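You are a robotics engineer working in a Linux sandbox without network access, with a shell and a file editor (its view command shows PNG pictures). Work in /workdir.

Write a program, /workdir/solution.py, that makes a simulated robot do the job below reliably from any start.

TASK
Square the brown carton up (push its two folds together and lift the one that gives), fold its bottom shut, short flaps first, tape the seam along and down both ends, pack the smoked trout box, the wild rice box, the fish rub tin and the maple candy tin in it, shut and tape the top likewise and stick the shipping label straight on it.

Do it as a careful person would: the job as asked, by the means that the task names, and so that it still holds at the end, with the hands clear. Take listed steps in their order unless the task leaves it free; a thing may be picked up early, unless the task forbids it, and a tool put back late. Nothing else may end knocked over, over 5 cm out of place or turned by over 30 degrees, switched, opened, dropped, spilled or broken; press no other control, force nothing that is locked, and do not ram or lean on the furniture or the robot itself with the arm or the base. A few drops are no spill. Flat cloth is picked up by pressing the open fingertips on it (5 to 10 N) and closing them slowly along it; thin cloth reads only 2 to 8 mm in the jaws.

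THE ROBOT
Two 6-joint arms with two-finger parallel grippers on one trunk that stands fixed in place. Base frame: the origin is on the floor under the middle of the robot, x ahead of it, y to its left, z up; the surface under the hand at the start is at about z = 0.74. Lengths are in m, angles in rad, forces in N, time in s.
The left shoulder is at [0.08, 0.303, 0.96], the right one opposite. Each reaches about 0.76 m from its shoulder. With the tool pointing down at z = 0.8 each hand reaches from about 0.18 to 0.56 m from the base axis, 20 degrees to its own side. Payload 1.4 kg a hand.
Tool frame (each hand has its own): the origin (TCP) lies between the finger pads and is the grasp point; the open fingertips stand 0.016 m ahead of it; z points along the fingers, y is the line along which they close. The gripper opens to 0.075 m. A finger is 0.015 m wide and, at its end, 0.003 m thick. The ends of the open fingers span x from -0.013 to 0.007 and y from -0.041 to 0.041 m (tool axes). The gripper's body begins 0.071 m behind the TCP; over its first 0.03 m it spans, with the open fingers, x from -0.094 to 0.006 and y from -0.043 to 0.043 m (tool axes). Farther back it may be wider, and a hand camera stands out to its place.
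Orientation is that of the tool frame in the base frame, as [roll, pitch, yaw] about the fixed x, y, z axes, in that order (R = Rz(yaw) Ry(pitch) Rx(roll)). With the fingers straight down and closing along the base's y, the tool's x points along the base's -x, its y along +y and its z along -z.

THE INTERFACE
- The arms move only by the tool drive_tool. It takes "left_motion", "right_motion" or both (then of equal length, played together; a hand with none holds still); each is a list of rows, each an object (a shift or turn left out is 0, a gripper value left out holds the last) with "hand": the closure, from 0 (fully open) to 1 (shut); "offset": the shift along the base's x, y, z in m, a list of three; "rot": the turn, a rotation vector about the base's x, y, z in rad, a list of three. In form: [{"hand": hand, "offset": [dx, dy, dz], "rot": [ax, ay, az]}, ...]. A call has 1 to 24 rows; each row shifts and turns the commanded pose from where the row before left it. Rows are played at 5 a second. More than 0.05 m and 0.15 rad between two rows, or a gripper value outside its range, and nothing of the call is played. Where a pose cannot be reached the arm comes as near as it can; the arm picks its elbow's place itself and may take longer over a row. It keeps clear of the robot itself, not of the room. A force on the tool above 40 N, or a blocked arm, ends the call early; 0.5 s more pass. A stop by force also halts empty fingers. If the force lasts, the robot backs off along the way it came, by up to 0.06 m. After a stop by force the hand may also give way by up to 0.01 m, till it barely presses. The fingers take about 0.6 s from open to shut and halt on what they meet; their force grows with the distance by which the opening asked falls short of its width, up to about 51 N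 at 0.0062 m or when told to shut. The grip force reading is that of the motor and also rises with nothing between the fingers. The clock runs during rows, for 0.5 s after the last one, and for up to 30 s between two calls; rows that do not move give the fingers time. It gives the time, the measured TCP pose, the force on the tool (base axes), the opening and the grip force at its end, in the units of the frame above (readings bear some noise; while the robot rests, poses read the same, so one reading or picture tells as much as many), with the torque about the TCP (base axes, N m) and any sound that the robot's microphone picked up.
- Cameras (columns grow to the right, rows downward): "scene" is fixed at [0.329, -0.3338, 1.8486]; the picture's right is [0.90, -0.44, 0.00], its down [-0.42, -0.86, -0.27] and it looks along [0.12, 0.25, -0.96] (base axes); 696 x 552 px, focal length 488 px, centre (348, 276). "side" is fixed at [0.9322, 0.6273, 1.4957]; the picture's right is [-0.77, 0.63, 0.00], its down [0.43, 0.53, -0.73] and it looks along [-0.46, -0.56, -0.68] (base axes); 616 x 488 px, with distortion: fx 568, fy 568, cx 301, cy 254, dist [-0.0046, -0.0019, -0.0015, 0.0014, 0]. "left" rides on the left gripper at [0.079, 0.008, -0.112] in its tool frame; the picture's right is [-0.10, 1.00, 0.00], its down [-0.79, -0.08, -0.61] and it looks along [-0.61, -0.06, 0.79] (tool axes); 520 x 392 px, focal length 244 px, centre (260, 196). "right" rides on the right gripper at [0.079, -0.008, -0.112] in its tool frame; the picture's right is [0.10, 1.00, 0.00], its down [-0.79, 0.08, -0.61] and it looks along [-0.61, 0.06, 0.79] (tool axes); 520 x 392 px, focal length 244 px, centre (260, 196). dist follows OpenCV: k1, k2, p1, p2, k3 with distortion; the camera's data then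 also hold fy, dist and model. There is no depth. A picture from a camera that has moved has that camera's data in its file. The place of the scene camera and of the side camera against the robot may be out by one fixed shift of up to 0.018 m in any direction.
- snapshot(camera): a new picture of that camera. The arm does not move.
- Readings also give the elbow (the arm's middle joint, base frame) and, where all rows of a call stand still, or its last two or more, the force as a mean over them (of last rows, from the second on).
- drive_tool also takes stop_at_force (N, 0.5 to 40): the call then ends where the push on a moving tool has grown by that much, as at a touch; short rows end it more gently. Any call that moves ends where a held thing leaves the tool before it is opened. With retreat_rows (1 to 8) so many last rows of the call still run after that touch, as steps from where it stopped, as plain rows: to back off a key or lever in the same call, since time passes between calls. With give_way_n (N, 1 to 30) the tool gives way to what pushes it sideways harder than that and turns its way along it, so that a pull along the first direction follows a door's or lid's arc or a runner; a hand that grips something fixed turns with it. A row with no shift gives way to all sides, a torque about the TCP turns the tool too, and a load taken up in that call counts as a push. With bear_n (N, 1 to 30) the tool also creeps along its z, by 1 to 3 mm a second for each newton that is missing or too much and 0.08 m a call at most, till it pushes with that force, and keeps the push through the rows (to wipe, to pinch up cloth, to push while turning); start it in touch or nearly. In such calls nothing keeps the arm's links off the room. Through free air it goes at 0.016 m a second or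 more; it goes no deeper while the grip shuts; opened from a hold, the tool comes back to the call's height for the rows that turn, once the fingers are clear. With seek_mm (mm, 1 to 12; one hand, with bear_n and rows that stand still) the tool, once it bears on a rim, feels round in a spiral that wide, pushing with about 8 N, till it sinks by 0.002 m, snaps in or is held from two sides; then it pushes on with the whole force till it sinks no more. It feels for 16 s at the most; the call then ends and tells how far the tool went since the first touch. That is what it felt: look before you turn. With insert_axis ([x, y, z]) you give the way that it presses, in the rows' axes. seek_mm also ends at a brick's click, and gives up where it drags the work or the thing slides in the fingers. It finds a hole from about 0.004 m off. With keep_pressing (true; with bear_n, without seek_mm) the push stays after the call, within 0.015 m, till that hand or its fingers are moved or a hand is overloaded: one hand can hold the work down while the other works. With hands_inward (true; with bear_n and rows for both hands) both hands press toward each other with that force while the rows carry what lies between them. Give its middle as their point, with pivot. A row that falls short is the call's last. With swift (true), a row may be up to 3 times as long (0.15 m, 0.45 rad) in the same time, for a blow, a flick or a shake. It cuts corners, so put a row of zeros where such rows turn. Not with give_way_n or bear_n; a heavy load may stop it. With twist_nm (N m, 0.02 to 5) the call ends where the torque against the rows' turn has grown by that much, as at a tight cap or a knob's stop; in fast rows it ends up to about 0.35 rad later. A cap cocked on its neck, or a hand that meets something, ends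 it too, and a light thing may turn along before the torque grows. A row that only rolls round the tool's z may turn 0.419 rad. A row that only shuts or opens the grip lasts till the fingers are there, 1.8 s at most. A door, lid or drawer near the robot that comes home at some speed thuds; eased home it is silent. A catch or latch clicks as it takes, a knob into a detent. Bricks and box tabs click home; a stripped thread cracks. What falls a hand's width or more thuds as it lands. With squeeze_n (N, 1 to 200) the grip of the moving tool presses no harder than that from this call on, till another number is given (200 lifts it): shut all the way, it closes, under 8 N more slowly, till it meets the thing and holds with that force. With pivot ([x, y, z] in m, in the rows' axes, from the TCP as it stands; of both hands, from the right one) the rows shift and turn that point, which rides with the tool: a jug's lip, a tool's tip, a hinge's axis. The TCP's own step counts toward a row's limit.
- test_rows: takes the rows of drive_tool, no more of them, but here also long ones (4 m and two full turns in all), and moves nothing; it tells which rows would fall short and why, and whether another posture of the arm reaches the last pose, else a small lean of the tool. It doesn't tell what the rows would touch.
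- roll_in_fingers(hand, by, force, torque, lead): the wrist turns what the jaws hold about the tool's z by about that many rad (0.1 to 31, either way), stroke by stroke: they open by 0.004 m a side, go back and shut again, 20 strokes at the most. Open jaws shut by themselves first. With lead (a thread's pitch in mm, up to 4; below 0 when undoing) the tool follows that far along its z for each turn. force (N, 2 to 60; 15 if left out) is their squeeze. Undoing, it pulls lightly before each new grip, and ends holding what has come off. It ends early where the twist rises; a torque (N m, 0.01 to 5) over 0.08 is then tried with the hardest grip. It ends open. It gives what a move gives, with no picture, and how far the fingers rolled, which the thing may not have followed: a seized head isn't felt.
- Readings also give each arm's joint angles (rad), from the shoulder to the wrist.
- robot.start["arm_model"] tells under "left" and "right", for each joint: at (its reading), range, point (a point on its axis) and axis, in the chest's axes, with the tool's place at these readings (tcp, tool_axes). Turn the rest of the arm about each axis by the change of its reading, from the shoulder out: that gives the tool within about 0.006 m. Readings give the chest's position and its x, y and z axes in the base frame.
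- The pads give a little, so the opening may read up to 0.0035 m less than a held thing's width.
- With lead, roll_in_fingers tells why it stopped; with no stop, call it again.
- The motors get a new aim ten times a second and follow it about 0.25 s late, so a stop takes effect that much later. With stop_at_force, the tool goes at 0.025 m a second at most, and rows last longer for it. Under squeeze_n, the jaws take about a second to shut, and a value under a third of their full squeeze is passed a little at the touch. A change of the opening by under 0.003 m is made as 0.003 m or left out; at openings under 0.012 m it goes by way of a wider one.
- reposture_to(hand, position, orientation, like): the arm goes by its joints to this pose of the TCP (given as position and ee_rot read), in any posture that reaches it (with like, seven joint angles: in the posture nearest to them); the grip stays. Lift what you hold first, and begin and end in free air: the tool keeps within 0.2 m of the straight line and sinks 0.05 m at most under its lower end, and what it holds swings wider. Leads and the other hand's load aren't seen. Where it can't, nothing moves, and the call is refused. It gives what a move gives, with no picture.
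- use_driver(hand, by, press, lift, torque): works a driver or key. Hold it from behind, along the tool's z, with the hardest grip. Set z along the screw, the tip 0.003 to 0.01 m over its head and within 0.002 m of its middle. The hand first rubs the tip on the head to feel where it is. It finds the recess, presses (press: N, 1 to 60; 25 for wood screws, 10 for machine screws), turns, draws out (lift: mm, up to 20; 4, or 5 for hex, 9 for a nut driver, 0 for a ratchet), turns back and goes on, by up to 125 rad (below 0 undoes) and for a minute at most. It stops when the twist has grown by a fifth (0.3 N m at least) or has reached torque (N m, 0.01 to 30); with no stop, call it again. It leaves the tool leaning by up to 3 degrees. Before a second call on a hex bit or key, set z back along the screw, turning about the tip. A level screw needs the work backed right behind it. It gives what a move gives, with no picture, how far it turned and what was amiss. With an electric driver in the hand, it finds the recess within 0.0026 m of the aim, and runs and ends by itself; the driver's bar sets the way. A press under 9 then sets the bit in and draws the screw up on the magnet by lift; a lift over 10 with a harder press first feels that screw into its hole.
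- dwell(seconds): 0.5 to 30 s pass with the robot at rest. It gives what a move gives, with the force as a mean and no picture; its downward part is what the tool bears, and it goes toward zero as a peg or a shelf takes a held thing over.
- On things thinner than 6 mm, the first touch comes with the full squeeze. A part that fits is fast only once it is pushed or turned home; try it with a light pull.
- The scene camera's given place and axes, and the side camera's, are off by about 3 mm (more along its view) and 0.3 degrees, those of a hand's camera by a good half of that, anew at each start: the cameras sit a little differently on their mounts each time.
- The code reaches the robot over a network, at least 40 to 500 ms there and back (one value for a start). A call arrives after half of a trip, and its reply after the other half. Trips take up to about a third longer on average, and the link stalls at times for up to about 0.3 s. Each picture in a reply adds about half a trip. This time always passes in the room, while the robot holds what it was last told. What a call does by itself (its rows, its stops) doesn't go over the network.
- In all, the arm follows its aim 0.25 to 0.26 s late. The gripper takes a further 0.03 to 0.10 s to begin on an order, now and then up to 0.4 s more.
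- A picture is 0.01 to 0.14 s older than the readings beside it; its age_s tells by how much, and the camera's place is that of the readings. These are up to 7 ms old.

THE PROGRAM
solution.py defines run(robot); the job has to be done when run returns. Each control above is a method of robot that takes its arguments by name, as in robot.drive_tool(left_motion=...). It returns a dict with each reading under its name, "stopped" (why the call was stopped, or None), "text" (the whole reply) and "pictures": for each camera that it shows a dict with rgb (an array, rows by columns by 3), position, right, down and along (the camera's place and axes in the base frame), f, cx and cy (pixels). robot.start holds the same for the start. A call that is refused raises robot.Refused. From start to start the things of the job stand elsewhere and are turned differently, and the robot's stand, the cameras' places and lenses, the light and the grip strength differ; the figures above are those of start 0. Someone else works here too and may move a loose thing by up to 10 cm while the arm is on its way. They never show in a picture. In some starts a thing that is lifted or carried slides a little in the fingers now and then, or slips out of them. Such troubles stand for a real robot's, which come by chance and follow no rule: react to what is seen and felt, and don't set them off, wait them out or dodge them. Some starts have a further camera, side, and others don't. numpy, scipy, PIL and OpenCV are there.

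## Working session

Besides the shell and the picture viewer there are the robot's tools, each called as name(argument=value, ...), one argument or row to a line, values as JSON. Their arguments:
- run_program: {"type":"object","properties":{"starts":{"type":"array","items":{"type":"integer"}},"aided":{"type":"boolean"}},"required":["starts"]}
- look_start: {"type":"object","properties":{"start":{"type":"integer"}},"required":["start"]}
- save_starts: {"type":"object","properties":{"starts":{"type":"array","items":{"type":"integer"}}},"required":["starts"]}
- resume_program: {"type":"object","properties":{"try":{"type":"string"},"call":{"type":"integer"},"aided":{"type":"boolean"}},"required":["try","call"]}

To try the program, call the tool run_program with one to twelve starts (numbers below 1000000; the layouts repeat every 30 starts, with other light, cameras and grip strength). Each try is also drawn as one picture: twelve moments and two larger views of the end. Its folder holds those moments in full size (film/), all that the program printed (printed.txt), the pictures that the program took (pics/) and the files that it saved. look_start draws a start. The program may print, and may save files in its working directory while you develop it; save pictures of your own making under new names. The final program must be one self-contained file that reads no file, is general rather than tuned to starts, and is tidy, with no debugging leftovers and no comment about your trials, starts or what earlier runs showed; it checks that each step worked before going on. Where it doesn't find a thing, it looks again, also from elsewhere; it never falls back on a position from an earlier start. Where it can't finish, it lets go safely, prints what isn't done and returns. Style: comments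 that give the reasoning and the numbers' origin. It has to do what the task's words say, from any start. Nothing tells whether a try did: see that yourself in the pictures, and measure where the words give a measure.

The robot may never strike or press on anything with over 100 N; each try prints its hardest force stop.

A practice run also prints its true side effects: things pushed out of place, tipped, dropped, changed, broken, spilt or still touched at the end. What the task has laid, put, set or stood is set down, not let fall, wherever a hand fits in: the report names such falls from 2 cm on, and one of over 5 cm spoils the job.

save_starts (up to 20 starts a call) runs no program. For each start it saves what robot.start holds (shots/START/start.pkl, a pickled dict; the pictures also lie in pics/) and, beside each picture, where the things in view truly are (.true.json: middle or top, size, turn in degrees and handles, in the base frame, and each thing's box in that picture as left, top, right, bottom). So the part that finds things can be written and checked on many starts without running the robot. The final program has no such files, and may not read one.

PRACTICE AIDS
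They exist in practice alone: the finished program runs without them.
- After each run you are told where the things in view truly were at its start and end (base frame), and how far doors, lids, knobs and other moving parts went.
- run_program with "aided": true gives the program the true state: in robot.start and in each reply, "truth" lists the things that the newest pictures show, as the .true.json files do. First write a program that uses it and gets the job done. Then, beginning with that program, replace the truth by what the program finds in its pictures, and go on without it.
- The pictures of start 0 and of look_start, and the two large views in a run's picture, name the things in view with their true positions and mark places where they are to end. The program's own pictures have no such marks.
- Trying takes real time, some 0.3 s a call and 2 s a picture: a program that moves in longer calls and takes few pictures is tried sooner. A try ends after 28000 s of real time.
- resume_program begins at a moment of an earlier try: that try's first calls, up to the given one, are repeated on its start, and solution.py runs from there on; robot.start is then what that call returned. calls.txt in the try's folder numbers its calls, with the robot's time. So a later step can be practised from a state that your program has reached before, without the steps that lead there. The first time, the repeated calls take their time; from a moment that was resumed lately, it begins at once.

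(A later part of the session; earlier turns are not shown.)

```bash
cd /workdir && cat parts/50_room.py parts/60_clear.py
```

```text
# ---------------------------------------------------------------- room on the table

CELL = 0.005
GRID = np.stack(np.meshgrid(np.arange(0.1, 0.9, CELL), np.arange(-0.85, 0.85, CELL), TABLE, indexing="ij"), -1)[:, :, 0]

# Where the carton is worked on: the places at which both arms reach all that each step needs.
FLAT_AT = Place(vec(0.42, 0.02, TABLE), 0)
STAND_AT = Place(vec(0.43, 0.02, TABLE), 0)
SHUT_AT = Place(vec(0.45, -0.105, TABLE), 5)
TURNED_AT = Place(vec(0.41, -0.05, TABLE), 4)
PACK_AT = Place(vec(0.40, 0.02, TABLE), 0)
GOODS_FROM_Y = 0.29  # to the right of this the left hand works low over the table

GUN_PLAN = GUN_SHAPE + [np.vstack([drum(0.018, 0, 0) + ROLLER, block(0.03, 0.035, 0, 0) + (0.09, 0.02, 0)])]
# Discs (x, y, radius) that cover the gun and the open fingers at its handle, and the hand above them.
GUN_DISCS = [(-0.05, 0, 0.014), (-0.02, 0, 0.014), (0.035, 0.028, 0.014), (0.035, -0.028, 0.014),
             (0.06, 0.03, 0.02), (*ROLL[:2], 0.056), (0.2, -0.01, 0.028), (*ROLLER[:2], 0.018)]
GUN_HAND_DISCS = [(-0.01, 0, 0.055), (0.05, 0, 0.05), (0.137, 0, 0.02), (-0.06, 0, 0.02)]


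def cells(points):
    return np.clip(np.round((points - GRID[0, 0])[..., :2] / CELL).astype(int), 0, np.subtract(GRID.shape[:2], 1))


def footprint(solids):
    mask = np.zeros(GRID.shape[:2], np.uint8)
    for solid in solids:
        cv2.fillConvexPoly(mask, cv2.convexHull(cells(solid)[:, ::-1].astype(np.int32)), 1)
    return mask > 0


def gaps_to(mask):
    """Each cell's distance from a mask; below zero inside it."""
    return (ndimage.distance_transform_edt(~mask) - ndimage.distance_transform_edt(mask)) * CELL


def room(gaps, p, heading, discs):
    """The least gap that discs leave when placed at p, or at each of many points p."""
    R = turn(Z, heading)
    return np.min([gaps[tuple(np.moveaxis(cells(p + R @ vec(x, y, 0)), -1, 0))] - r for x, y, r in discs], 0)


class Bench:
    """The table's extent, what stands fixed on it, and where the loose things were last seen."""

    def __init__(self, views, flat, gun, goods):
        self.flat, self.gun, self.goods = flat, gun, goods
        self.gun_home = gun
        votes = 0
        for view in views:
            # From afar a hand camera would take the blue wall behind the table's edge for table.
            near = np.linalg.norm(GRID - view.p, axis=-1) < 0.6
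            votes += sample(Colours(view).table, view.project(GRID)) * (near if view.hand else 2)
        bare = ndimage.binary_opening(votes >= 2, iterations=2)
        patches, _ = ndimage.label(bare)
        top = footprint([GRID[patches == np.argmax(np.bincount(patches[bare]))]])
        loose = footprint(put(FLAT_SHAPE, flat) + put(GUN_PLAN, gun) + self.solids_of_goods())
        self.fixed = ndimage.binary_opening(top & ~bare & (gaps_to(loose) > 0.025), iterations=3)
        self.inside = gaps_to(~top)

    def solids_of_goods(self, but=None):
        return [put(shape_of(good), place)[0] for good, place in self.goods.items() if good is not but]

    def gaps(self, solids):
        return gaps_to(self.fixed | footprint(solids))

    def flat_moves(self):
        """The slides that take the flat carton to its place: (from, to, heading of the two hands).

        The hands stay left and right of it, within 50 degrees, so a large turn goes in parts.
        """
        place, moves = self.flat, []
        while not moves or abs(place.heading) > 1e-6:
            hands = wrap(place.heading, 90)
            heading = wrap(place.heading + np.clip(-place.heading, -50 - hands, 50 - hands))
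            p = FLAT_AT.p
            if abs(heading) > 1e-6:  # keep its corners' circle clear, and its middle on the table
                choices = FLAT_AT.p + np.outer(np.arange(-0.1, 0.06, 0.01), X)
                spare = np.minimum(room(self.gaps([]), choices, 0, [(0, 0, math.hypot(*FLAT_HALF))]),
                                   room(self.inside, choices, 0, [(0, 0, 0.12)]))
                p = choices[np.argmax(spare)]
            moves.append((place, Place(p, heading), hands))
            place = moves[-1][1]
        return moves

    def flat_sweep(self):
        """What the flat carton, and the fingers at its edges, pass over on those slides."""
        solids = []
        for start, end, hands in self.flat_moves():
            half = half_between_hands(start, hands)
            for f in np.linspace(0, 1, 9):
                p, change = start.p + (end.p - start.p) * f, wrap(end.heading - start.heading) * f
                solids += put(FLAT_SHAPE, Place(p, start.heading + change))
                solids += put([block(0.04, half + 0.045, 0, 0)], Place(p, hands + change))
        return solids

    def gun_stand(self, arm):
        """Where to lay the gun so that it is out of the way and can be held from either end.

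        Taping needs the hand turned half round from how it first reaches the gun. The wrist has
        both turns only when the gun lies across the arm.
        """
        at_work = put(shut(TABLE), SHUT_AT)
        low, high = self.gaps(self.flat_sweep() + at_work), gaps_to(footprint(at_work))
        high = np.minimum(high, GRID[..., 0] - PLATE_EDGE + 0.015)
        points = GRID[:90:2, 20:160:2].reshape(-1, 3)
        choices = []
        for heading in range(-120, -39, 5):
            spare = np.min([room(low, points, heading, GUN_DISCS),
                            room(high, points, heading, GUN_HAND_DISCS) - 0.005,
                            room(self.inside, points, heading, [(*GUN_MASS[:2], 0.02), (*ROLLER[:2], -0.01)])], 0)
            # More than 25 mm of room gains nothing; then nearer to the seam's start is better.
            merit = np.minimum(spare, 0.025) - 0.02 * np.linalg.norm(points - (0.27, -0.25, TABLE), axis=1)
            choices += [(m, Place(p, heading)) for m, p in zip(merit, points) if m > -0.01]
        for _, place in sorted(choices, key=lambda choice: -choice[0]):
            holds = [gun_hold(place, taping) for taping in (False, True)]
            if min(arm.margin(p + Z * lift, R) for p, R in holds for lift in (0, 0.1)) > 0.06:
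                return place
        raise Failed("there is no room to lay the gun ready")


def half_between_hands(flat, hands):
    """From the flat carton's middle to the edges that hands of this heading push on."""
    return FLAT_HALF[1] if abs(wrap(flat.heading - hands, 180)) < 45 else FLAT_HALF[0]


def gun_hold(place, taping, pitch=12):
    """The tool on the gun's handle, as near to the heavy roll as the fingers' shape allows."""
    p = at_height(place.p, GUN_AXIS + 0.002)
    if taping:
        return p + ahead(place.heading) * TAPING_GRIP, down(place.heading + 180)
    return p + ahead(place.heading) * 0.03, down(place.heading, pitch)


TAPING_GRIP = 0.055
GUN_MASS, GUN_WEIGHT = vec(0.115, 0.005, 0), 4.2  # from how far the arm sags under it

# How a good is held: the tool's yaw against the good's heading, its pitch, and how far the TCP is
# short of the good's middle and under its top.
Hold = namedtuple("Hold", "yaw pitch short sink")

# In the carton the camera's stalk rests over a flap's edge, so the TCP gets no lower than 0.802.
# The goods are therefore held by their very top, and the boxes by their near end, far end down.
PACKING_HOLDS = {TROUT: (12, 0.04, -0.005), RICE: (0, 0.035, -0.001), FISH_RUB: (4, 0, -0.005), MAPLE: (4, 0, -0.005)}


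def holds_of(good, place, packing):
    """The ways to hold a good, each with a cost for being less sure."""
    if is_tin(good):
        yaws = [(yaw - place.heading, abs(yaw) / 30) for yaw in range(-90, 91, 10)]
    else:  # closing on a box turns it into line
        yaws = [(end + off, abs(off)) for end in (0, 180) for off in ([0] if packing else (0, -12, 12, -25, 25, -35, 35))]
    if packing:
        return [(Hold(yaw, *PACKING_HOLDS[good]), cost) for yaw, cost in yaws]
    return [(Hold(yaw, pitch, short, 0.004), cost + pitch / 4 + short * 200) for yaw, cost in yaws
            for pitch in range(0, 59, 4) for short in ([0] if is_tin(good) else (0, 0.015, 0.03))]


def tool_on(good, place, hold):
    yaw = place.heading + hold.yaw
    return at_height(place.p - ahead(place.heading + round(hold.yaw / 180) * 180) * hold.short,
                     TABLE + good.height - hold.sink), down(yaw, hold.pitch)


def room_for_hold(arm, gaps, good, place, hold):
    """The least gap around the open fingers and a low camera; -1 if out of the arm's reach."""
    p, R = tool_on(good, place, hold)
    camera = p + R @ CAMERA
    if arm.margin(p, R) < 0.04 or camera[2] < TABLE + 0.022:
        return -1
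    discs = [(x, y, 0.008) for x in (-0.01, 0.015) for y in (-0.042, 0.042)]
    if camera[2] < TABLE + 0.065:
        discs.append((-norm((camera - p)[:2]), 0, 0.02))
    return room(gaps, p, place.heading + hold.yaw, discs)


def best_hold(arm, bench, good, place, packing):
    gaps = bench.gaps(bench.solids_of_goods(but=good))
    rated = [(min(spare, 0.01) * 1000 - cost, hold) for hold, cost in holds_of(good, place, packing)
             for spare in [room_for_hold(arm, gaps, good, place, hold)] if spare > (0.002 if packing else -0.006)]
    return max(rated, key=lambda pair: pair[0])[1] if rated else None


def discs_of(good):
    reach = (good.length - good.width) / 2
    return [(x, 0, good.width * (0.5 if is_tin(good) else 0.6)) for x in (-reach, 0, reach)]


def spot_for(arm, bench, good, hold, keep_out):
    """A free place, beyond keep_out, that this hold reaches and from which the good can be packed."""
    others = bench.gaps(bench.solids_of_goods(but=good))
    zone = np.minimum(keep_out, bench.inside)
    points = GRID[::2, ::2].reshape(-1, 3)
    points = points[np.linalg.norm((points - shoulder("left"))[:, :2], axis=1) < 0.5]
    choices = []
    for heading in (0, 30, -30, 60):
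        # 25 mm beside a good leave room for an open finger.
        spare = np.minimum(room(zone, points, heading, discs_of(good)) + 0.02, room(others, points, heading, discs_of(good)))
        merit = np.minimum(spare, 0.04) - 0.02 * np.linalg.norm(points - (0.4, 0.36, TABLE), axis=1) - abs(heading) * 2e-5
        choices += [(m, Place(p, heading)) for m, s, p in zip(merit, spare, points) if s > 0.025]
    for _, place in sorted(choices, key=lambda choice: -choice[0]):
        holds = (hold._replace(yaw=0), Hold(0, *PACKING_HOLDS[good]))
        # With 15 mm of reach to spare, as it will not come down just there.
        farther = Place(place.p + unit(at_height(place.p - shoulder("left"), 0)) * 0.015, place.heading)
        if min(room_for_hold(arm, others, good, at, h) for h in holds for at in (place, farther)) > 0.003:
            return place
    raise Failed(f"there is no room to set the {good.name} aside")


# ---------------------------------------------------------------- making room

def survey(rig):
    """Calibrate, and find the things of the job and the free parts of the table."""
    views = calibrate(rig)
    view = rig.look()
    flat = find(rig, "carton", spot_flat, "left", [FLAT_AT.p], view)
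    gun = find(rig, "tape gun", spot_gun, "right", view=view)
    goods = {good: find(rig, good.name, lambda v: spot_good(v, good), "left", view=view) for good in GOODS}
    return Bench(views, flat, gun, goods)


def take_gun(rig, bench, taping, goal=None):
    """Grip the gun and lift it. With a goal, in a way that can also lay it there."""
    arm = rig.right
    for _ in range(4):
        rig.park("right")
        bench.gun = find(rig, "tape gun", spot_gun, "right", [bench.gun.p])
        pitch = max(range(12, 41, 4), key=lambda pitch: min(
            0.15, *(arm.margin(*gun_hold(at, taping, pitch)) for at in (bench.gun, goal or bench.gun))))
        p, R = gun_hold(bench.gun, taping, pitch)
        rig.travel(right=arm.swing(arm.raised(p + Z * 0.17, R, closure(0.055))) + [arm.raised(p + Z * 0.07, R)])
        rig.settle("right")
        if still_there(rig, GUN_SHAPE, bench.gun, "right"):
            rig.move(right=Way(p, R), step=0.015)
            rig.settle("right")
            rig.move(right=Way(grip=1))
            if has_gun(rig):
                arm.carry(at_height(bench.gun.p, GUN_AXIS) + turn(Z, bench.gun.heading) @ GUN_MASS, GUN_WEIGHT)
                arm.origin = (p, R)
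                rig.move(right=[arm.raised(p + Z * 0.04, R), arm.raised(p + Z * 0.14, R)], step=0.02)
                if has_gun(rig):
                    return pitch
            let_go(rig, "right", 0.055)
        rig.move(right=arm.rise(0.95))
    raise Failed("the tape gun could not be taken")


def has_gun(rig):
    return 0.017 < rig.right.opening < 0.028  # its handle is 0.024 wide, and the pads give


def let_go(rig, hand, opening):
    """Take the weight off the arm first, or it would spring up as the fingers open."""
    arm = rig.arms[hand]
    arm.load, arm.contact, arm.origin = (ZERO, 0.0), FINGERTIPS, None
    rig.move(**{hand: Way(push=ZERO)})
    rig.move(**{hand: Way(grip=closure(opening))})


def set_down(rig, hand, p, R, opening, over=0.14):
    """Bring what the hand holds over the pose p, R, lower it there, let go and withdraw."""
    arm = rig.arms[hand]
    rig.move(**{hand: [arm.raised(p + Z * over, R), arm.raised(p + Z * 0.03, R)]})
    rig.settle(hand)
    rig.move(**{hand: Way(p - Z * 0.002, R)}, step=0.012)
    let_go(rig, hand, opening)
    rig.move(**{hand: [arm.raised(p + Z * 0.05, R), arm.raised(p + Z * 0.17, R)]})


def move_gun(rig, bench, goal):
    for _ in range(3):
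        pitch = take_gun(rig, bench, False, goal)
        set_down(rig, "right", *gun_hold(goal, False, pitch), 0.055)
        rig.park("right")
        bench.gun = find(rig, "tape gun", spot_gun, "right", [goal.p])
        if norm(bench.gun.p - goal.p) < 0.02 and abs(wrap(bench.gun.heading - goal.heading)) < 8:
            return
    raise Failed("the tape gun could not be laid in its place")


def lay_gun_ready(rig, bench):
    bench.stand = bench.gun_stand(rig.right)
    move_gun(rig, bench, bench.stand)


def look_at_goods(rig, bench):
    rig.park(*SIDE)
    view = rig.look()
    for good, last in bench.goods.items():
        bench.goods[good] = find(rig, good.name, lambda v: spot_good(v, good), "left", [last.p], view)


def take_good(rig, bench, good, hold):
    """Grip the good where it was last seen and lift it; say whether that worked."""
    arm, place = rig.left, bench.goods[good]
    p, R = tool_on(good, place, hold)
    over = p - R[:, 2] * 0.05 + Z * 0.03
    rig.travel(left=arm.swing(arm.raised(at_height(over, 0.95), R, 0)) + [arm.raised(over, R)])
    rig.settle("left")
    if still_there(rig, shape_of(good), place, "left"):
        rig.move(left=[arm.raised(p - R[:, 2] * 0.02 + Z * 0.015, R), Way(p, R)], step=0.015)
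        rig.settle("left")
        rig.move(left=Way(grip=1))
        if has_good(rig, good):
            arm.carry(place.p, 1.0)  # each weighs about 4 oz
            arm.origin = (p, R)
            rig.move(left=[arm.raised(over, R), arm.raised(at_height(over, 0.88), R)], step=0.02)
            if has_good(rig, good):
                return True
        let_go(rig, "left", 0.075)
    rig.move(left=arm.rise(0.95))
    return False


def has_good(rig, good):
    return -0.006 < rig.left.opening - good.width < 0.003


def set_goods_aside(rig, bench, keep_out):
    """Move each good that is in the way, or that cannot be packed from where it lies."""
    for _ in range(14):
        look_at_goods(rig, bench)
        awkward = [good for good, place in bench.goods.items()
                   if room(keep_out, place.p, place.heading, discs_of(good)) < -0.005
                   or not best_hold(rig.left, bench, good, place, True)]
        if not awkward:
            return
        # The nearest first: a steep hand reaching past them would touch them with its camera.
        awkward.sort(key=lambda good: norm(bench.goods[good].p - shoulder("left")))
        holds = [(good, best_hold(rig.left, bench, good, bench.goods[good], False)) for good in awkward]
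        good, hold = next((pair for pair in holds if pair[1]), holds[0])
        if not hold:
            raise Failed(f"the {good.name} is out of reach")
        goal = spot_for(rig.left, bench, good, hold, keep_out)
        if take_good(rig, bench, good, hold):
            set_down(rig, "left", *tool_on(good, goal, hold._replace(yaw=0)), 0.075, over=0.1)
            bench.goods[good] = goal
    raise Failed("the goods could not be set aside")


def clear_table(rig, bench):
    set_goods_aside(rig, bench, np.minimum(gaps_to(footprint(bench.flat_sweep())) - 0.01, GRID[..., 1] - GOODS_FROM_Y))


def at_edges(rig, middle, heading, half, forward_by, up=0.0, push=0.0):
    """Both hands' shut fingers upright at opposite edges. Their tips stay just off the table."""
    ways = {}
    for hand, side in SIDE.items():
        out = ahead(heading + 90) * side
        p = middle + ahead(heading) * forward_by + out * half + Z * (0.004 + up)
        R = down(heading, 0, -8 * side)
        R = rig.arms[hand].leaned(tip_at(p, R), R)
        ways[hand] = Way(tip_at(p, R, 0.002), R, 1, -out * push)
    return ways


def together(*steps):
    return {hand: [ways[hand] for ways in steps] for hand in SIDE}


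def slide_flat(rig, start, end, hands):
    """Clamp the flat carton between the fingertips, too lightly to open it, and slide it."""
    half, change = half_between_hands(start, hands) + 0.003, wrap(end.heading - start.heading)
    # The hands' cameras point at the robot, so the fingers keep 0.3 m from it as far as they can.
    nearest = min(start.p[0] - half * abs(ahead(hands)[1]), end.p[0] - half * abs(ahead(hands + change)[1]))
    forward_by = np.clip(0.3 - nearest, 0, 0.08)

    def fingers(f, gap=0.0, up=0.0, push=0.0):
        return at_edges(rig, start.p + (end.p - start.p) * f, hands + change * f, half + gap, forward_by, up, push)

    above = fingers(0, 0.015, 0.15)
    rig.travel(**{hand: rig.arms[hand].swing(above[hand]) for hand in SIDE})
    rig.move(**fingers(0, 0.015, 0.015))
    rig.settle(*SIDE)
    if still_there(rig, FLAT_SHAPE, start):
        rig.move(**together(fingers(0, 0.012), fingers(0), fingers(0, push=2), fingers(0, push=4)), step=0.005)
        rig.move(**together(*(fingers(f, push=4) for f in np.linspace(0, 1, 7)[1:])), step=0.012, swivel=0.06)
        rig.move(**together(fingers(1), fingers(1, 0.012, 0.01)), step=0.01)
    rig.travel(**{hand: arm.rise(0.92) for hand, arm in rig.arms.items()})


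def place_flat(rig, bench):
    for _ in range(7):
        rig.park(*SIDE)
        bench.flat = find(rig, "carton", spot_flat, "left", [bench.flat.p])
        if norm(bench.flat.p - FLAT_AT.p) < 0.02 and abs(bench.flat.heading) < 5:
            return
        slide_flat(rig, *bench.flat_moves()[0])
    raise Failed("the flat carton could not be slid into place")
```

```bash
cd /workdir && cat parts/70_erect.py parts/75_flaps.py
```

```text
# ---------------------------------------------------------------- squaring up

class Box:
    """Points across a carton (away from the robot), along it (to the left) and above a height."""

    def __init__(self, place, height):
        self.origin, self.heading = at_height(place.p, height), place.heading
        self.across, self.along = ahead(place.heading), ahead(place.heading + 90)

    def at(self, across=0.0, along=0.0, up=0.0):
        return self.origin + self.across * across + self.along * along + Z * up


def open_folds(rig, flat, opening):
    """Push the folds together and swing the right one up and over; say whether the carton opened.

    Flat, the walls are at dead centre, and only a push at the height of the right fold's crease
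    has leverage. So that hand has one fingertip on the table and the other, a little open, at the
    crease. The short wall under that fold turns about the end of the long wall that stays down.
    """
    box, H = Box(flat, TABLE), turn(Z, flat.heading)
    left_R, right_R, bear = H @ down(10, 8, -32), H @ down(-10, 8, 25), -2 * Z
    crease = (opening + 0.006) * math.sin(math.radians(25))

    def stop(back=0.0, up=0.0, push=0.0):
        return Way(tip_at(box.at(0, FLAT_HALF[1] + 0.003 + back, up), left_R, 0.002), left_R, 1,
                   ZERO if up else bear - box.along * push)

    def lifter(angle, radius, push=0.0, lift=0.0, up=0.0):
        p = box.at(0, HALF_W - HALF_L, crease + up) - turn(box.across, -angle) @ box.along * radius
        return Way(tip_at(p, right_R, 0.002, opening / 2 + 0.003), right_R, closure(opening), box.along * push + Z * lift)

    rig.travel(left=rig.left.swing(stop(0.014, 0.14)), right=rig.right.swing(lifter(0, 0.175, up=0.14)))
    rig.move(left=stop(0.008, 0.018), right=lifter(0, 0.172, up=0.018))
    rig.settle(*SIDE)
    opened = False
    if still_there(rig, FLAT_SHAPE, flat):
        # A leaning fingertip judders when it slides on the table. So both close in above it, and
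        # the right one brings the carton up to the left one.
        rig.move(left=[stop(0.003, 0.004), stop(0.001, 0.001), stop(0.001), stop(0.001), stop(0.001, push=1), stop(push=6)],
                 right=[lifter(0, 0.167, up=0.004), lifter(0, 0.163, up=0.001), lifter(0, 0.161, 0, -1),
                        lifter(0, 0.159, 1, -1), lifter(0, 0.159, 3, -1), lifter(0, 0.161, 6, -1)], step=0.004)
        for angle, push in ((6, 8), (7, 13), (7, 20), (15, 9), (35, 7), (50, 6)):
            if push < 20 or rig.right.lag()[2] < 0.006:  # no harder, once the fold rises by itself
                rig.move(left=stop(push=push), right=lifter(angle, 0.161 if angle < 40 else 0.158, push, 0.6 + 0.06 * push), step=0.01)
        # Tilted as one plate, it would hold the hands 0.04 m farther apart.
        opened = (rig.left.lag() - rig.right.lag()) @ box.along < 0.012
        if not opened:
            rig.move(left=[stop(push=3), stop()], right=[lifter(10, 0.165, 2), lifter(0, 0.175, up=0.005)], step=0.015)
    if opened:
        for angle, radius, push in ((60, 0.155, 5), (80, 0.15, 3.5), (100, 0.148, 3)):
            rig.move(left=stop(push=push), right=lifter(angle, radius, push, 0.5), step=0.012)
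        rig.move(right=lifter(106, 0.15, 3, -3), step=0.01)
    rig.move(left=[stop(0.012, 0.004), stop(0.05, 0.06), stop(0.14, 0.18)])
    if opened:
        # A crease keeps 0.6 of the angle it is held at, so go on to the walls' limit of 135.
        rig.move(right=[lifter(angle, 0.155, 2.5, -4) for angle in (120, 133)], step=0.012, hold=28)
        rig.move(right=[lifter(120, 0.158, 1.5, -2), lifter(105, 0.16, 1, -1), lifter(90, 0.16), lifter(75, 0.162),
                        lifter(60, 0.2), lifter(60, 0.24)], step=0.015)
    rig.move(right=rig.right.rise(0.97))
    return opened


def see_lying(rig, guess):
    """The opened carton's place and the slant of its short walls; no place if it fell flat again."""
    rig.park(*SIDE)
    place, (slant,), match = fit_carton(rig.look(), lying_tube, guess, (80,), (12,))
    return place if match > 0.7 and slant > 60 else None, slant


def square_up(rig, bench):
    for opening in (0.015, 0.015, 0.010, 0.020, 0.012):
        place_flat(rig, bench)
        if open_folds(rig, bench.flat, opening):
            bench.carton, _ = see_lying(rig, Place(bench.flat.p + ahead(bench.flat.heading + 90) * HALF_W, bench.flat.heading))
            if bench.carton:
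                return
    raise Failed("the carton did not open")


def stand_up(rig, bench):
    """Pinch the upper flap at the near end and lift that end, while the far end slides in under it."""
    arm = rig.right

    def hand(foot, heading, tilt, bend, back=0.0):
        """foot is the middle of the lower far edge; the flap is bent up from the table by bend."""
        H = turn(Z, heading)
        hinge = turn(Y, tilt) @ vec(-WALL - FLAP, -0.03, 2 * HALF_W + 0.002)
        R = H @ turn(Y, bend) @ frame(ahead(45), ahead(-45))
        return Way(foot + H @ (hinge - turn(Y, bend) @ X * 0.055) - R[:, 2] * back, R)

    for _ in range(3):
        tube, slant = see_lying(rig, bench.carton)
        if not tube:
            raise Failed("the carton did not stay open")
        start = tube.p + ahead(tube.heading) * FLAT_HALF[0]
        ready = hand(start, tube.heading, 0, 28, 0.06)
        rig.travel(right=arm.swing(Way(ready.p + vec(0, -0.03, 0.09), ready.R, 0)) + [ready])
        rig.settle("right")
        if still_there(rig, lying_tube(slant), tube):
            rig.move(right=hand(start, tube.heading, 0, 28), step=0.015)
            rig.move(right=Way(grip=1))
            if has_card(arm):
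                break
            rig.move(right=[Way(grip=0), ready])
        rig.move(right=arm.rise(1.02))
    else:
        raise Failed("the carton's flap could not be pinched")
    end = STAND_AT.p - X * HALF_W + Y * 0.015
    # Share of the foot's way, tilt, bend and lift. The lift at 68 lets the foot come all the way.
    for f, tilt, bend, up in ((0.1, 12, 40, 0), (0.25, 25, 52, 0), (0.45, 40, 66, 0), (0.7, 55, 78, 0.002),
                              (1, 68, 85, 0.008), (1, 68, 85, 0), (1, 76, 85, -0.001), (1, 84, 86, -0.001), (1, 90, 87, -0.001)):
        rig.move(right=hand(start + (end - start) * f + Z * up, tube.heading * (1 - f), tilt, bend), step=0.02, swivel=0.08)
    rig.move(right=Way(grip=0.5))
    rig.move(right=hand(end, 0, 90, 87, 0.08))
    rig.travel(right=arm.raised(arm.p + vec(0, -0.08, 0.03), arm.R))
    bench.carton = STAND_AT


def has_card(arm):
    return 0.0012 < arm.opening < 0.007


# ---------------------------------------------------------------- folding the flaps

# Heights of the long flaps' hinges: bottom up on its top flaps, and upright on its taped bottom.
RIM_UPSIDE_DOWN = TABLE + FLAP + WALL + 0.0005
RIM_UPRIGHT = TABLE + WALL + 0.0015
CARD = 0.003


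class Flap:
    """A flap and the hand that works it. Angles count from upright, inwards."""

    def __init__(self, box, name, hand, pitch, shift=0.0):
        self.box, self.short = box, name in SIDE
        self.inward = ahead(box.heading + {"left": -90, "right": 90, "near": 0, "far": 180}[name])
        self.axis = np.cross(Z, self.inward)
        if self.short:  # these hinge one thickness lower, to lie under the long ones
            self.hinge, self.R = box.at(up=-CARD) - self.inward * HALF_L, down(box.heading, pitch)
        else:
            self.hinge = box.at(along=shift) - self.inward * HALF_W
            self.R = down(box.heading - 90 * SIDE[hand], pitch)

    def pinch(self, grip, up=0.0, angle=0.0, skew=0.0):
        Q = turn(self.axis, angle)
        return Way(self.hinge + Q @ Z * 0.063 + Z * up, turn(Z, skew) @ Q @ self.R, grip, ZERO)

    def push(self, angle, lean, radius, force=0.0, up=0.0, opening=0.055):
        """The outer finger's pad on the flap. The other finger must be far enough off to let it turn."""
        Q, R = turn(self.axis, angle), turn(self.axis, -lean) @ self.R
        normal = Q @ self.inward
        p = tip_at(self.hinge + Q @ Z * radius - normal * CARD + Z * up, R, y=-np.sign(R[:, 1] @ self.inward) * opening / 2)
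        if not self.short:
            normal = turn(self.axis, min(angle + 5, 90)) @ self.inward
        return Way(p, R, closure(opening), normal * force)

    def astride(self, up, opening, outside, press=0.0):
        """Astride the wall, the outer pad that far outside the hinge."""
        R = down(self.box.heading, 10)
        p = self.hinge + self.inward * (opening / 2 - outside) + Z * up - self.box.across * 0.018
        return Way(tip_at(p, R), R, closure(opening), -Z * press)


def see_open(rig, guess, rim, angles=(0, 0, 0, 0), least=0.55):
    """The standing carton's place, and its short walls' turn out of square. Angles are as in standing()."""
    place, extras, match = fit_carton(rig.look(), lambda *e: standing(rim, e[:4], e[4]), guess,
                                      (*angles, 0), (5, 5, 5, 5, 8))
    if match < least:
        raise Failed("the carton does not stand open")
    return place, extras[4]


def carry_by_flaps(rig, bench, rim, goal):
    """Pinch both short flaps and draw the carton to the goal. That squares its walls, too.

    The fingers close in line with the flaps and turn them square afterwards: turned beforehand,
    they would slide along the flaps and swing the long walls round instead.
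    """
    def pinches(place, skew, grip, up=0.0):
        box = Box(place, rim)
        return {hand: Flap(box, hand, hand, pitch).pinch(grip, up, skew=skew) for hand, pitch in (("left", 30), ("right", 20))}

    for _ in range(3):
        rig.park(*SIDE)
        seen = place, skew = see_open(rig, bench.carton, rim)
        above = pinches(*seen, 0.2, 0.09)
        rig.travel(**{hand: arm.swing(arm.raised(*above[hand][:3])) for hand, arm in rig.arms.items()})
        rig.move(**pinches(*seen, 0.2, 0.045))
        rig.settle(*SIDE)
        if still_there(rig, standing(rim, (0,) * 4, skew), place):
            rig.move(**pinches(*seen, 0.2), step=0.02)
            rig.move(**pinches(*seen, 1))
            if all(map(has_card, rig.arms.values())):
                over = -0.1 * skew  # the creases spring back by about that much
                rig.move(**pinches(goal, over, 1, 0.003), step=0.015, swivel=0.05)
                rig.move(**pinches(goal, over, 1))
                rig.settle(*SIDE)
                bench.carton = goal
                return
            rig.move(**pinches(*seen, 0.2))
        rig.move(**{hand: arm.rise(rim + 0.15) for hand, arm in rig.arms.items()})
    raise Failed("the short flaps could not be pinched")


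# Angle, the hand's lean, the pad's distance from the hinge, and the force that the crease needs.
SHORT_FOLD = ((0, 5, 0.062, 0), (15, 10, 0.062, 1.5), (30, 14, 0.062, 2.5), (45, 18, 0.062, 3), (60, 20, 0.062, 3),
              (75, 20, 0.062, 3), (90, 20, 0.06, 3), (105, 18, 0.058, 3.5), (120, 12, 0.056, 4))


def fold_short_flaps(rig, box):
    """From the pinch of both. Ends with the left hand holding its flap down, astride the near one.

    A long flap jams on a short one that stands up at all, and a flap springs back to 0.6 of the
    angle it was held at. There is one hand to hold a short flap down, so the other flap is folded
    to 155 degrees, by squeezing it against its wall, and then stays under the rim.
    """
    left, right = Flap(box, "left", "left", 30), Flap(box, "right", "right", 20)

    def back_off(arm, flap, up):
        return [flap.push(100, 15, 0.056), flap.push(80, 15, 0.056), arm.raised(*flap.push(70, 10, 0.058, up=up)[:3])]

    rig.move(left=left.pinch(1, angle=-6), right=right.push(*SHORT_FOLD[0]))
    rig.move(right=[right.push(*row) for row in SHORT_FOLD], step=0.012, hold=8)
    rig.move(right=back_off(rig.right, right, 0.03) + [right.astride(0.045, 0.075, 0.014)], step=0.02)
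    rig.settle("right")
    rig.move(right=right.astride(-0.0415, 0.075, 0.014, 3), step=0.015)
    rig.move(right=[right.astride(-0.0415, opening, outside, 2) for opening, outside
                    in ((0.06, 0.011), (0.045, 0.008), (0.033, 0.005), (0.0235, 0.003))], step=0.005)

    R = down(box.heading - 90, 55)

    def hold(up, outside, press=0.0, back=0.0):
        p = box.at(-HALF_W - 0.004 - outside + 0.035 / 2, 0.068 + back, up)
        return Way(tip_at(p, R, 0.002), R, closure(0.035), -Z * press)

    rig.move(left=left.push(*SHORT_FOLD[0]))
    rig.move(left=[left.push(*row) for row in (*SHORT_FOLD, (130, 8, 0.056, 4.5))], step=0.012, hold=15)
    rig.move(left=back_off(rig.left, left, 0.07) + [hold(0.1, 0.012, back=0.06)], step=0.025)
    rig.settle("left")
    rig.move(left=[hold(0.045, 0.012), hold(0.02, 0.008), hold(-0.006, 0.004, 4), hold(-0.006, 0, 4)], step=0.012)
    rig.move(right=[right.astride(-0.04, 0.045, 0.008), right.astride(-0.035, 0.07, 0.014), right.astride(0.03, 0.07, 0.014),
                    rig.right.raised(*right.astride(0.1, 0.07, 0.014)[:3])], step=0.02)


def see_while_held(rig, bench, rim, near, far):
    """The carton slides a little under each fold. The left arm hides up to half of it."""
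    rig.park("right")
    bench.carton, _ = see_open(rig, bench.carton, rim, (near, far, 95, 95), least=0.25)
    return Box(bench.carton, rim)


def fold_far_flap(rig, box):
    """The right hand pushes it down while the left one keeps the carton from sliding.

    A long crease takes about 0.5 N m. The push aims a little towards the other hand's hold, so
    that the pair of forces does not turn the carton.
    """
    far = Flap(box, "far", "right", 50)
    rig.travel(right=rig.right.swing(far.push(-25, -30, 0.06, up=0.06)))
    rig.settle("right")
    rig.move(right=[far.push(-25, -30, 0.06), far.push(-8, -30, 0.058)], step=0.02)
    for angle, lean, force in ((8, -28, 4), (15, -26, 7), (35, -20, 8), (60, -9, 8), (90, 0, 10)):
        way = far.push(angle, lean, 0.065, force, opening=0.05)
        push = way.push - box.along * 0.3 * (way.push @ box.across)
        rig.move(left=Way(push=-4 * Z - 0.8 * at_height(push, 0)), right=way._replace(push=push), step=0.012)
    rig.move(right=Way(), hold=10)
    rig.move(right=[far.push(70, 0, 0.065, 4, opening=0.05), far.push(50, 0, 0.065, opening=0.05),
                    far.push(50, -5, 0.06, up=0.025, opening=0.05), far.push(50, -5, 0.06, up=0.08, opening=0.05)], step=0.015)


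def fold_near_flap(rig, box):
    """The left hand pushes it down, against the right hand's fingers behind the far wall."""
    near, hook_R = Flap(box, "near", "left", 45, 0.04), turn(box.along, -22) @ down(box.heading + 90, 45)

    def hook(across, up, push=ZERO):
        return Way(tip_at(box.at(across, -0.02, up), hook_R), hook_R, 1, push)

    rig.travel(right=rig.right.swing(hook(0.08, 0.11)))
    rig.move(right=[hook(0.115, 0.03), hook(0.115, -0.015), hook(0.1, -0.015)], step=0.02)
    rig.move(left=near.push(-6, 5, 0.062, opening=0.06), step=0.015)
    for angle, lean, force in ((8, 8, 4), (15, 10, 7), (25, 14, 9), (40, 22, 10), (55, 25, 10), (70, 25, 10), (88, 25, 10)):
        way = near.push(angle, lean, 0.062, force, opening=0.06)
        level_part = way.push @ box.across
        aside, counter = -box.along * 0.3 * level_part, 0.85 * level_part + 0.5
        rig.move(left=way._replace(push=way.push + aside),
                 right=hook(0.1, -0.015, -counter * (box.across + 0.7 * Z) - 0.3 * aside), step=0.012)
    rig.move(left=Way(), hold=10)
    rig.move(left=[near.push(70, 25, 0.062, 4, opening=0.06), near.push(50, 20, 0.062, opening=0.06),
                   near.push(50, 20, 0.062, up=0.03, opening=0.06), near.push(50, 10, 0.062, up=0.08, opening=0.06)],
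             right=[hook(0.1, -0.015), hook(0.1, -0.015), hook(0.115, 0), hook(0.09, 0.1)], step=0.015)


def hold_seam(rig, box):
    """Both long flaps rest at 54 degrees, 0.03 m apart: a fingertip of the left hand goes on each."""
    R = down(box.heading - 90, 40)

    def press(up, force=0.0):
        return Way(tip_at(box.at(0, 0.065, up), R, 0.002), R, closure(0.055), -Z * force)

    rig.move(left=[press(0.11), press(0.075)])
    rig.settle("left")
    rig.move(left=[press(0.04), press(0.025, 8), press(0.012, 14), press(CARD, 18)], step=0.01, hold=3)
    if rig.left.lag()[2] > 0.012:
        raise Failed("the long flaps did not lie flat")


def fold_shut(rig, bench, rim):
    carry_by_flaps(rig, bench, rim, SHUT_AT)
    fold_short_flaps(rig, Box(bench.carton, rim))
    fold_far_flap(rig, see_while_held(rig, bench, rim, 0, -4))
    fold_near_flap(rig, see_while_held(rig, bench, rim, 0, 54))
    hold_seam(rig, see_while_held(rig, bench, rim, 54, 54))
```

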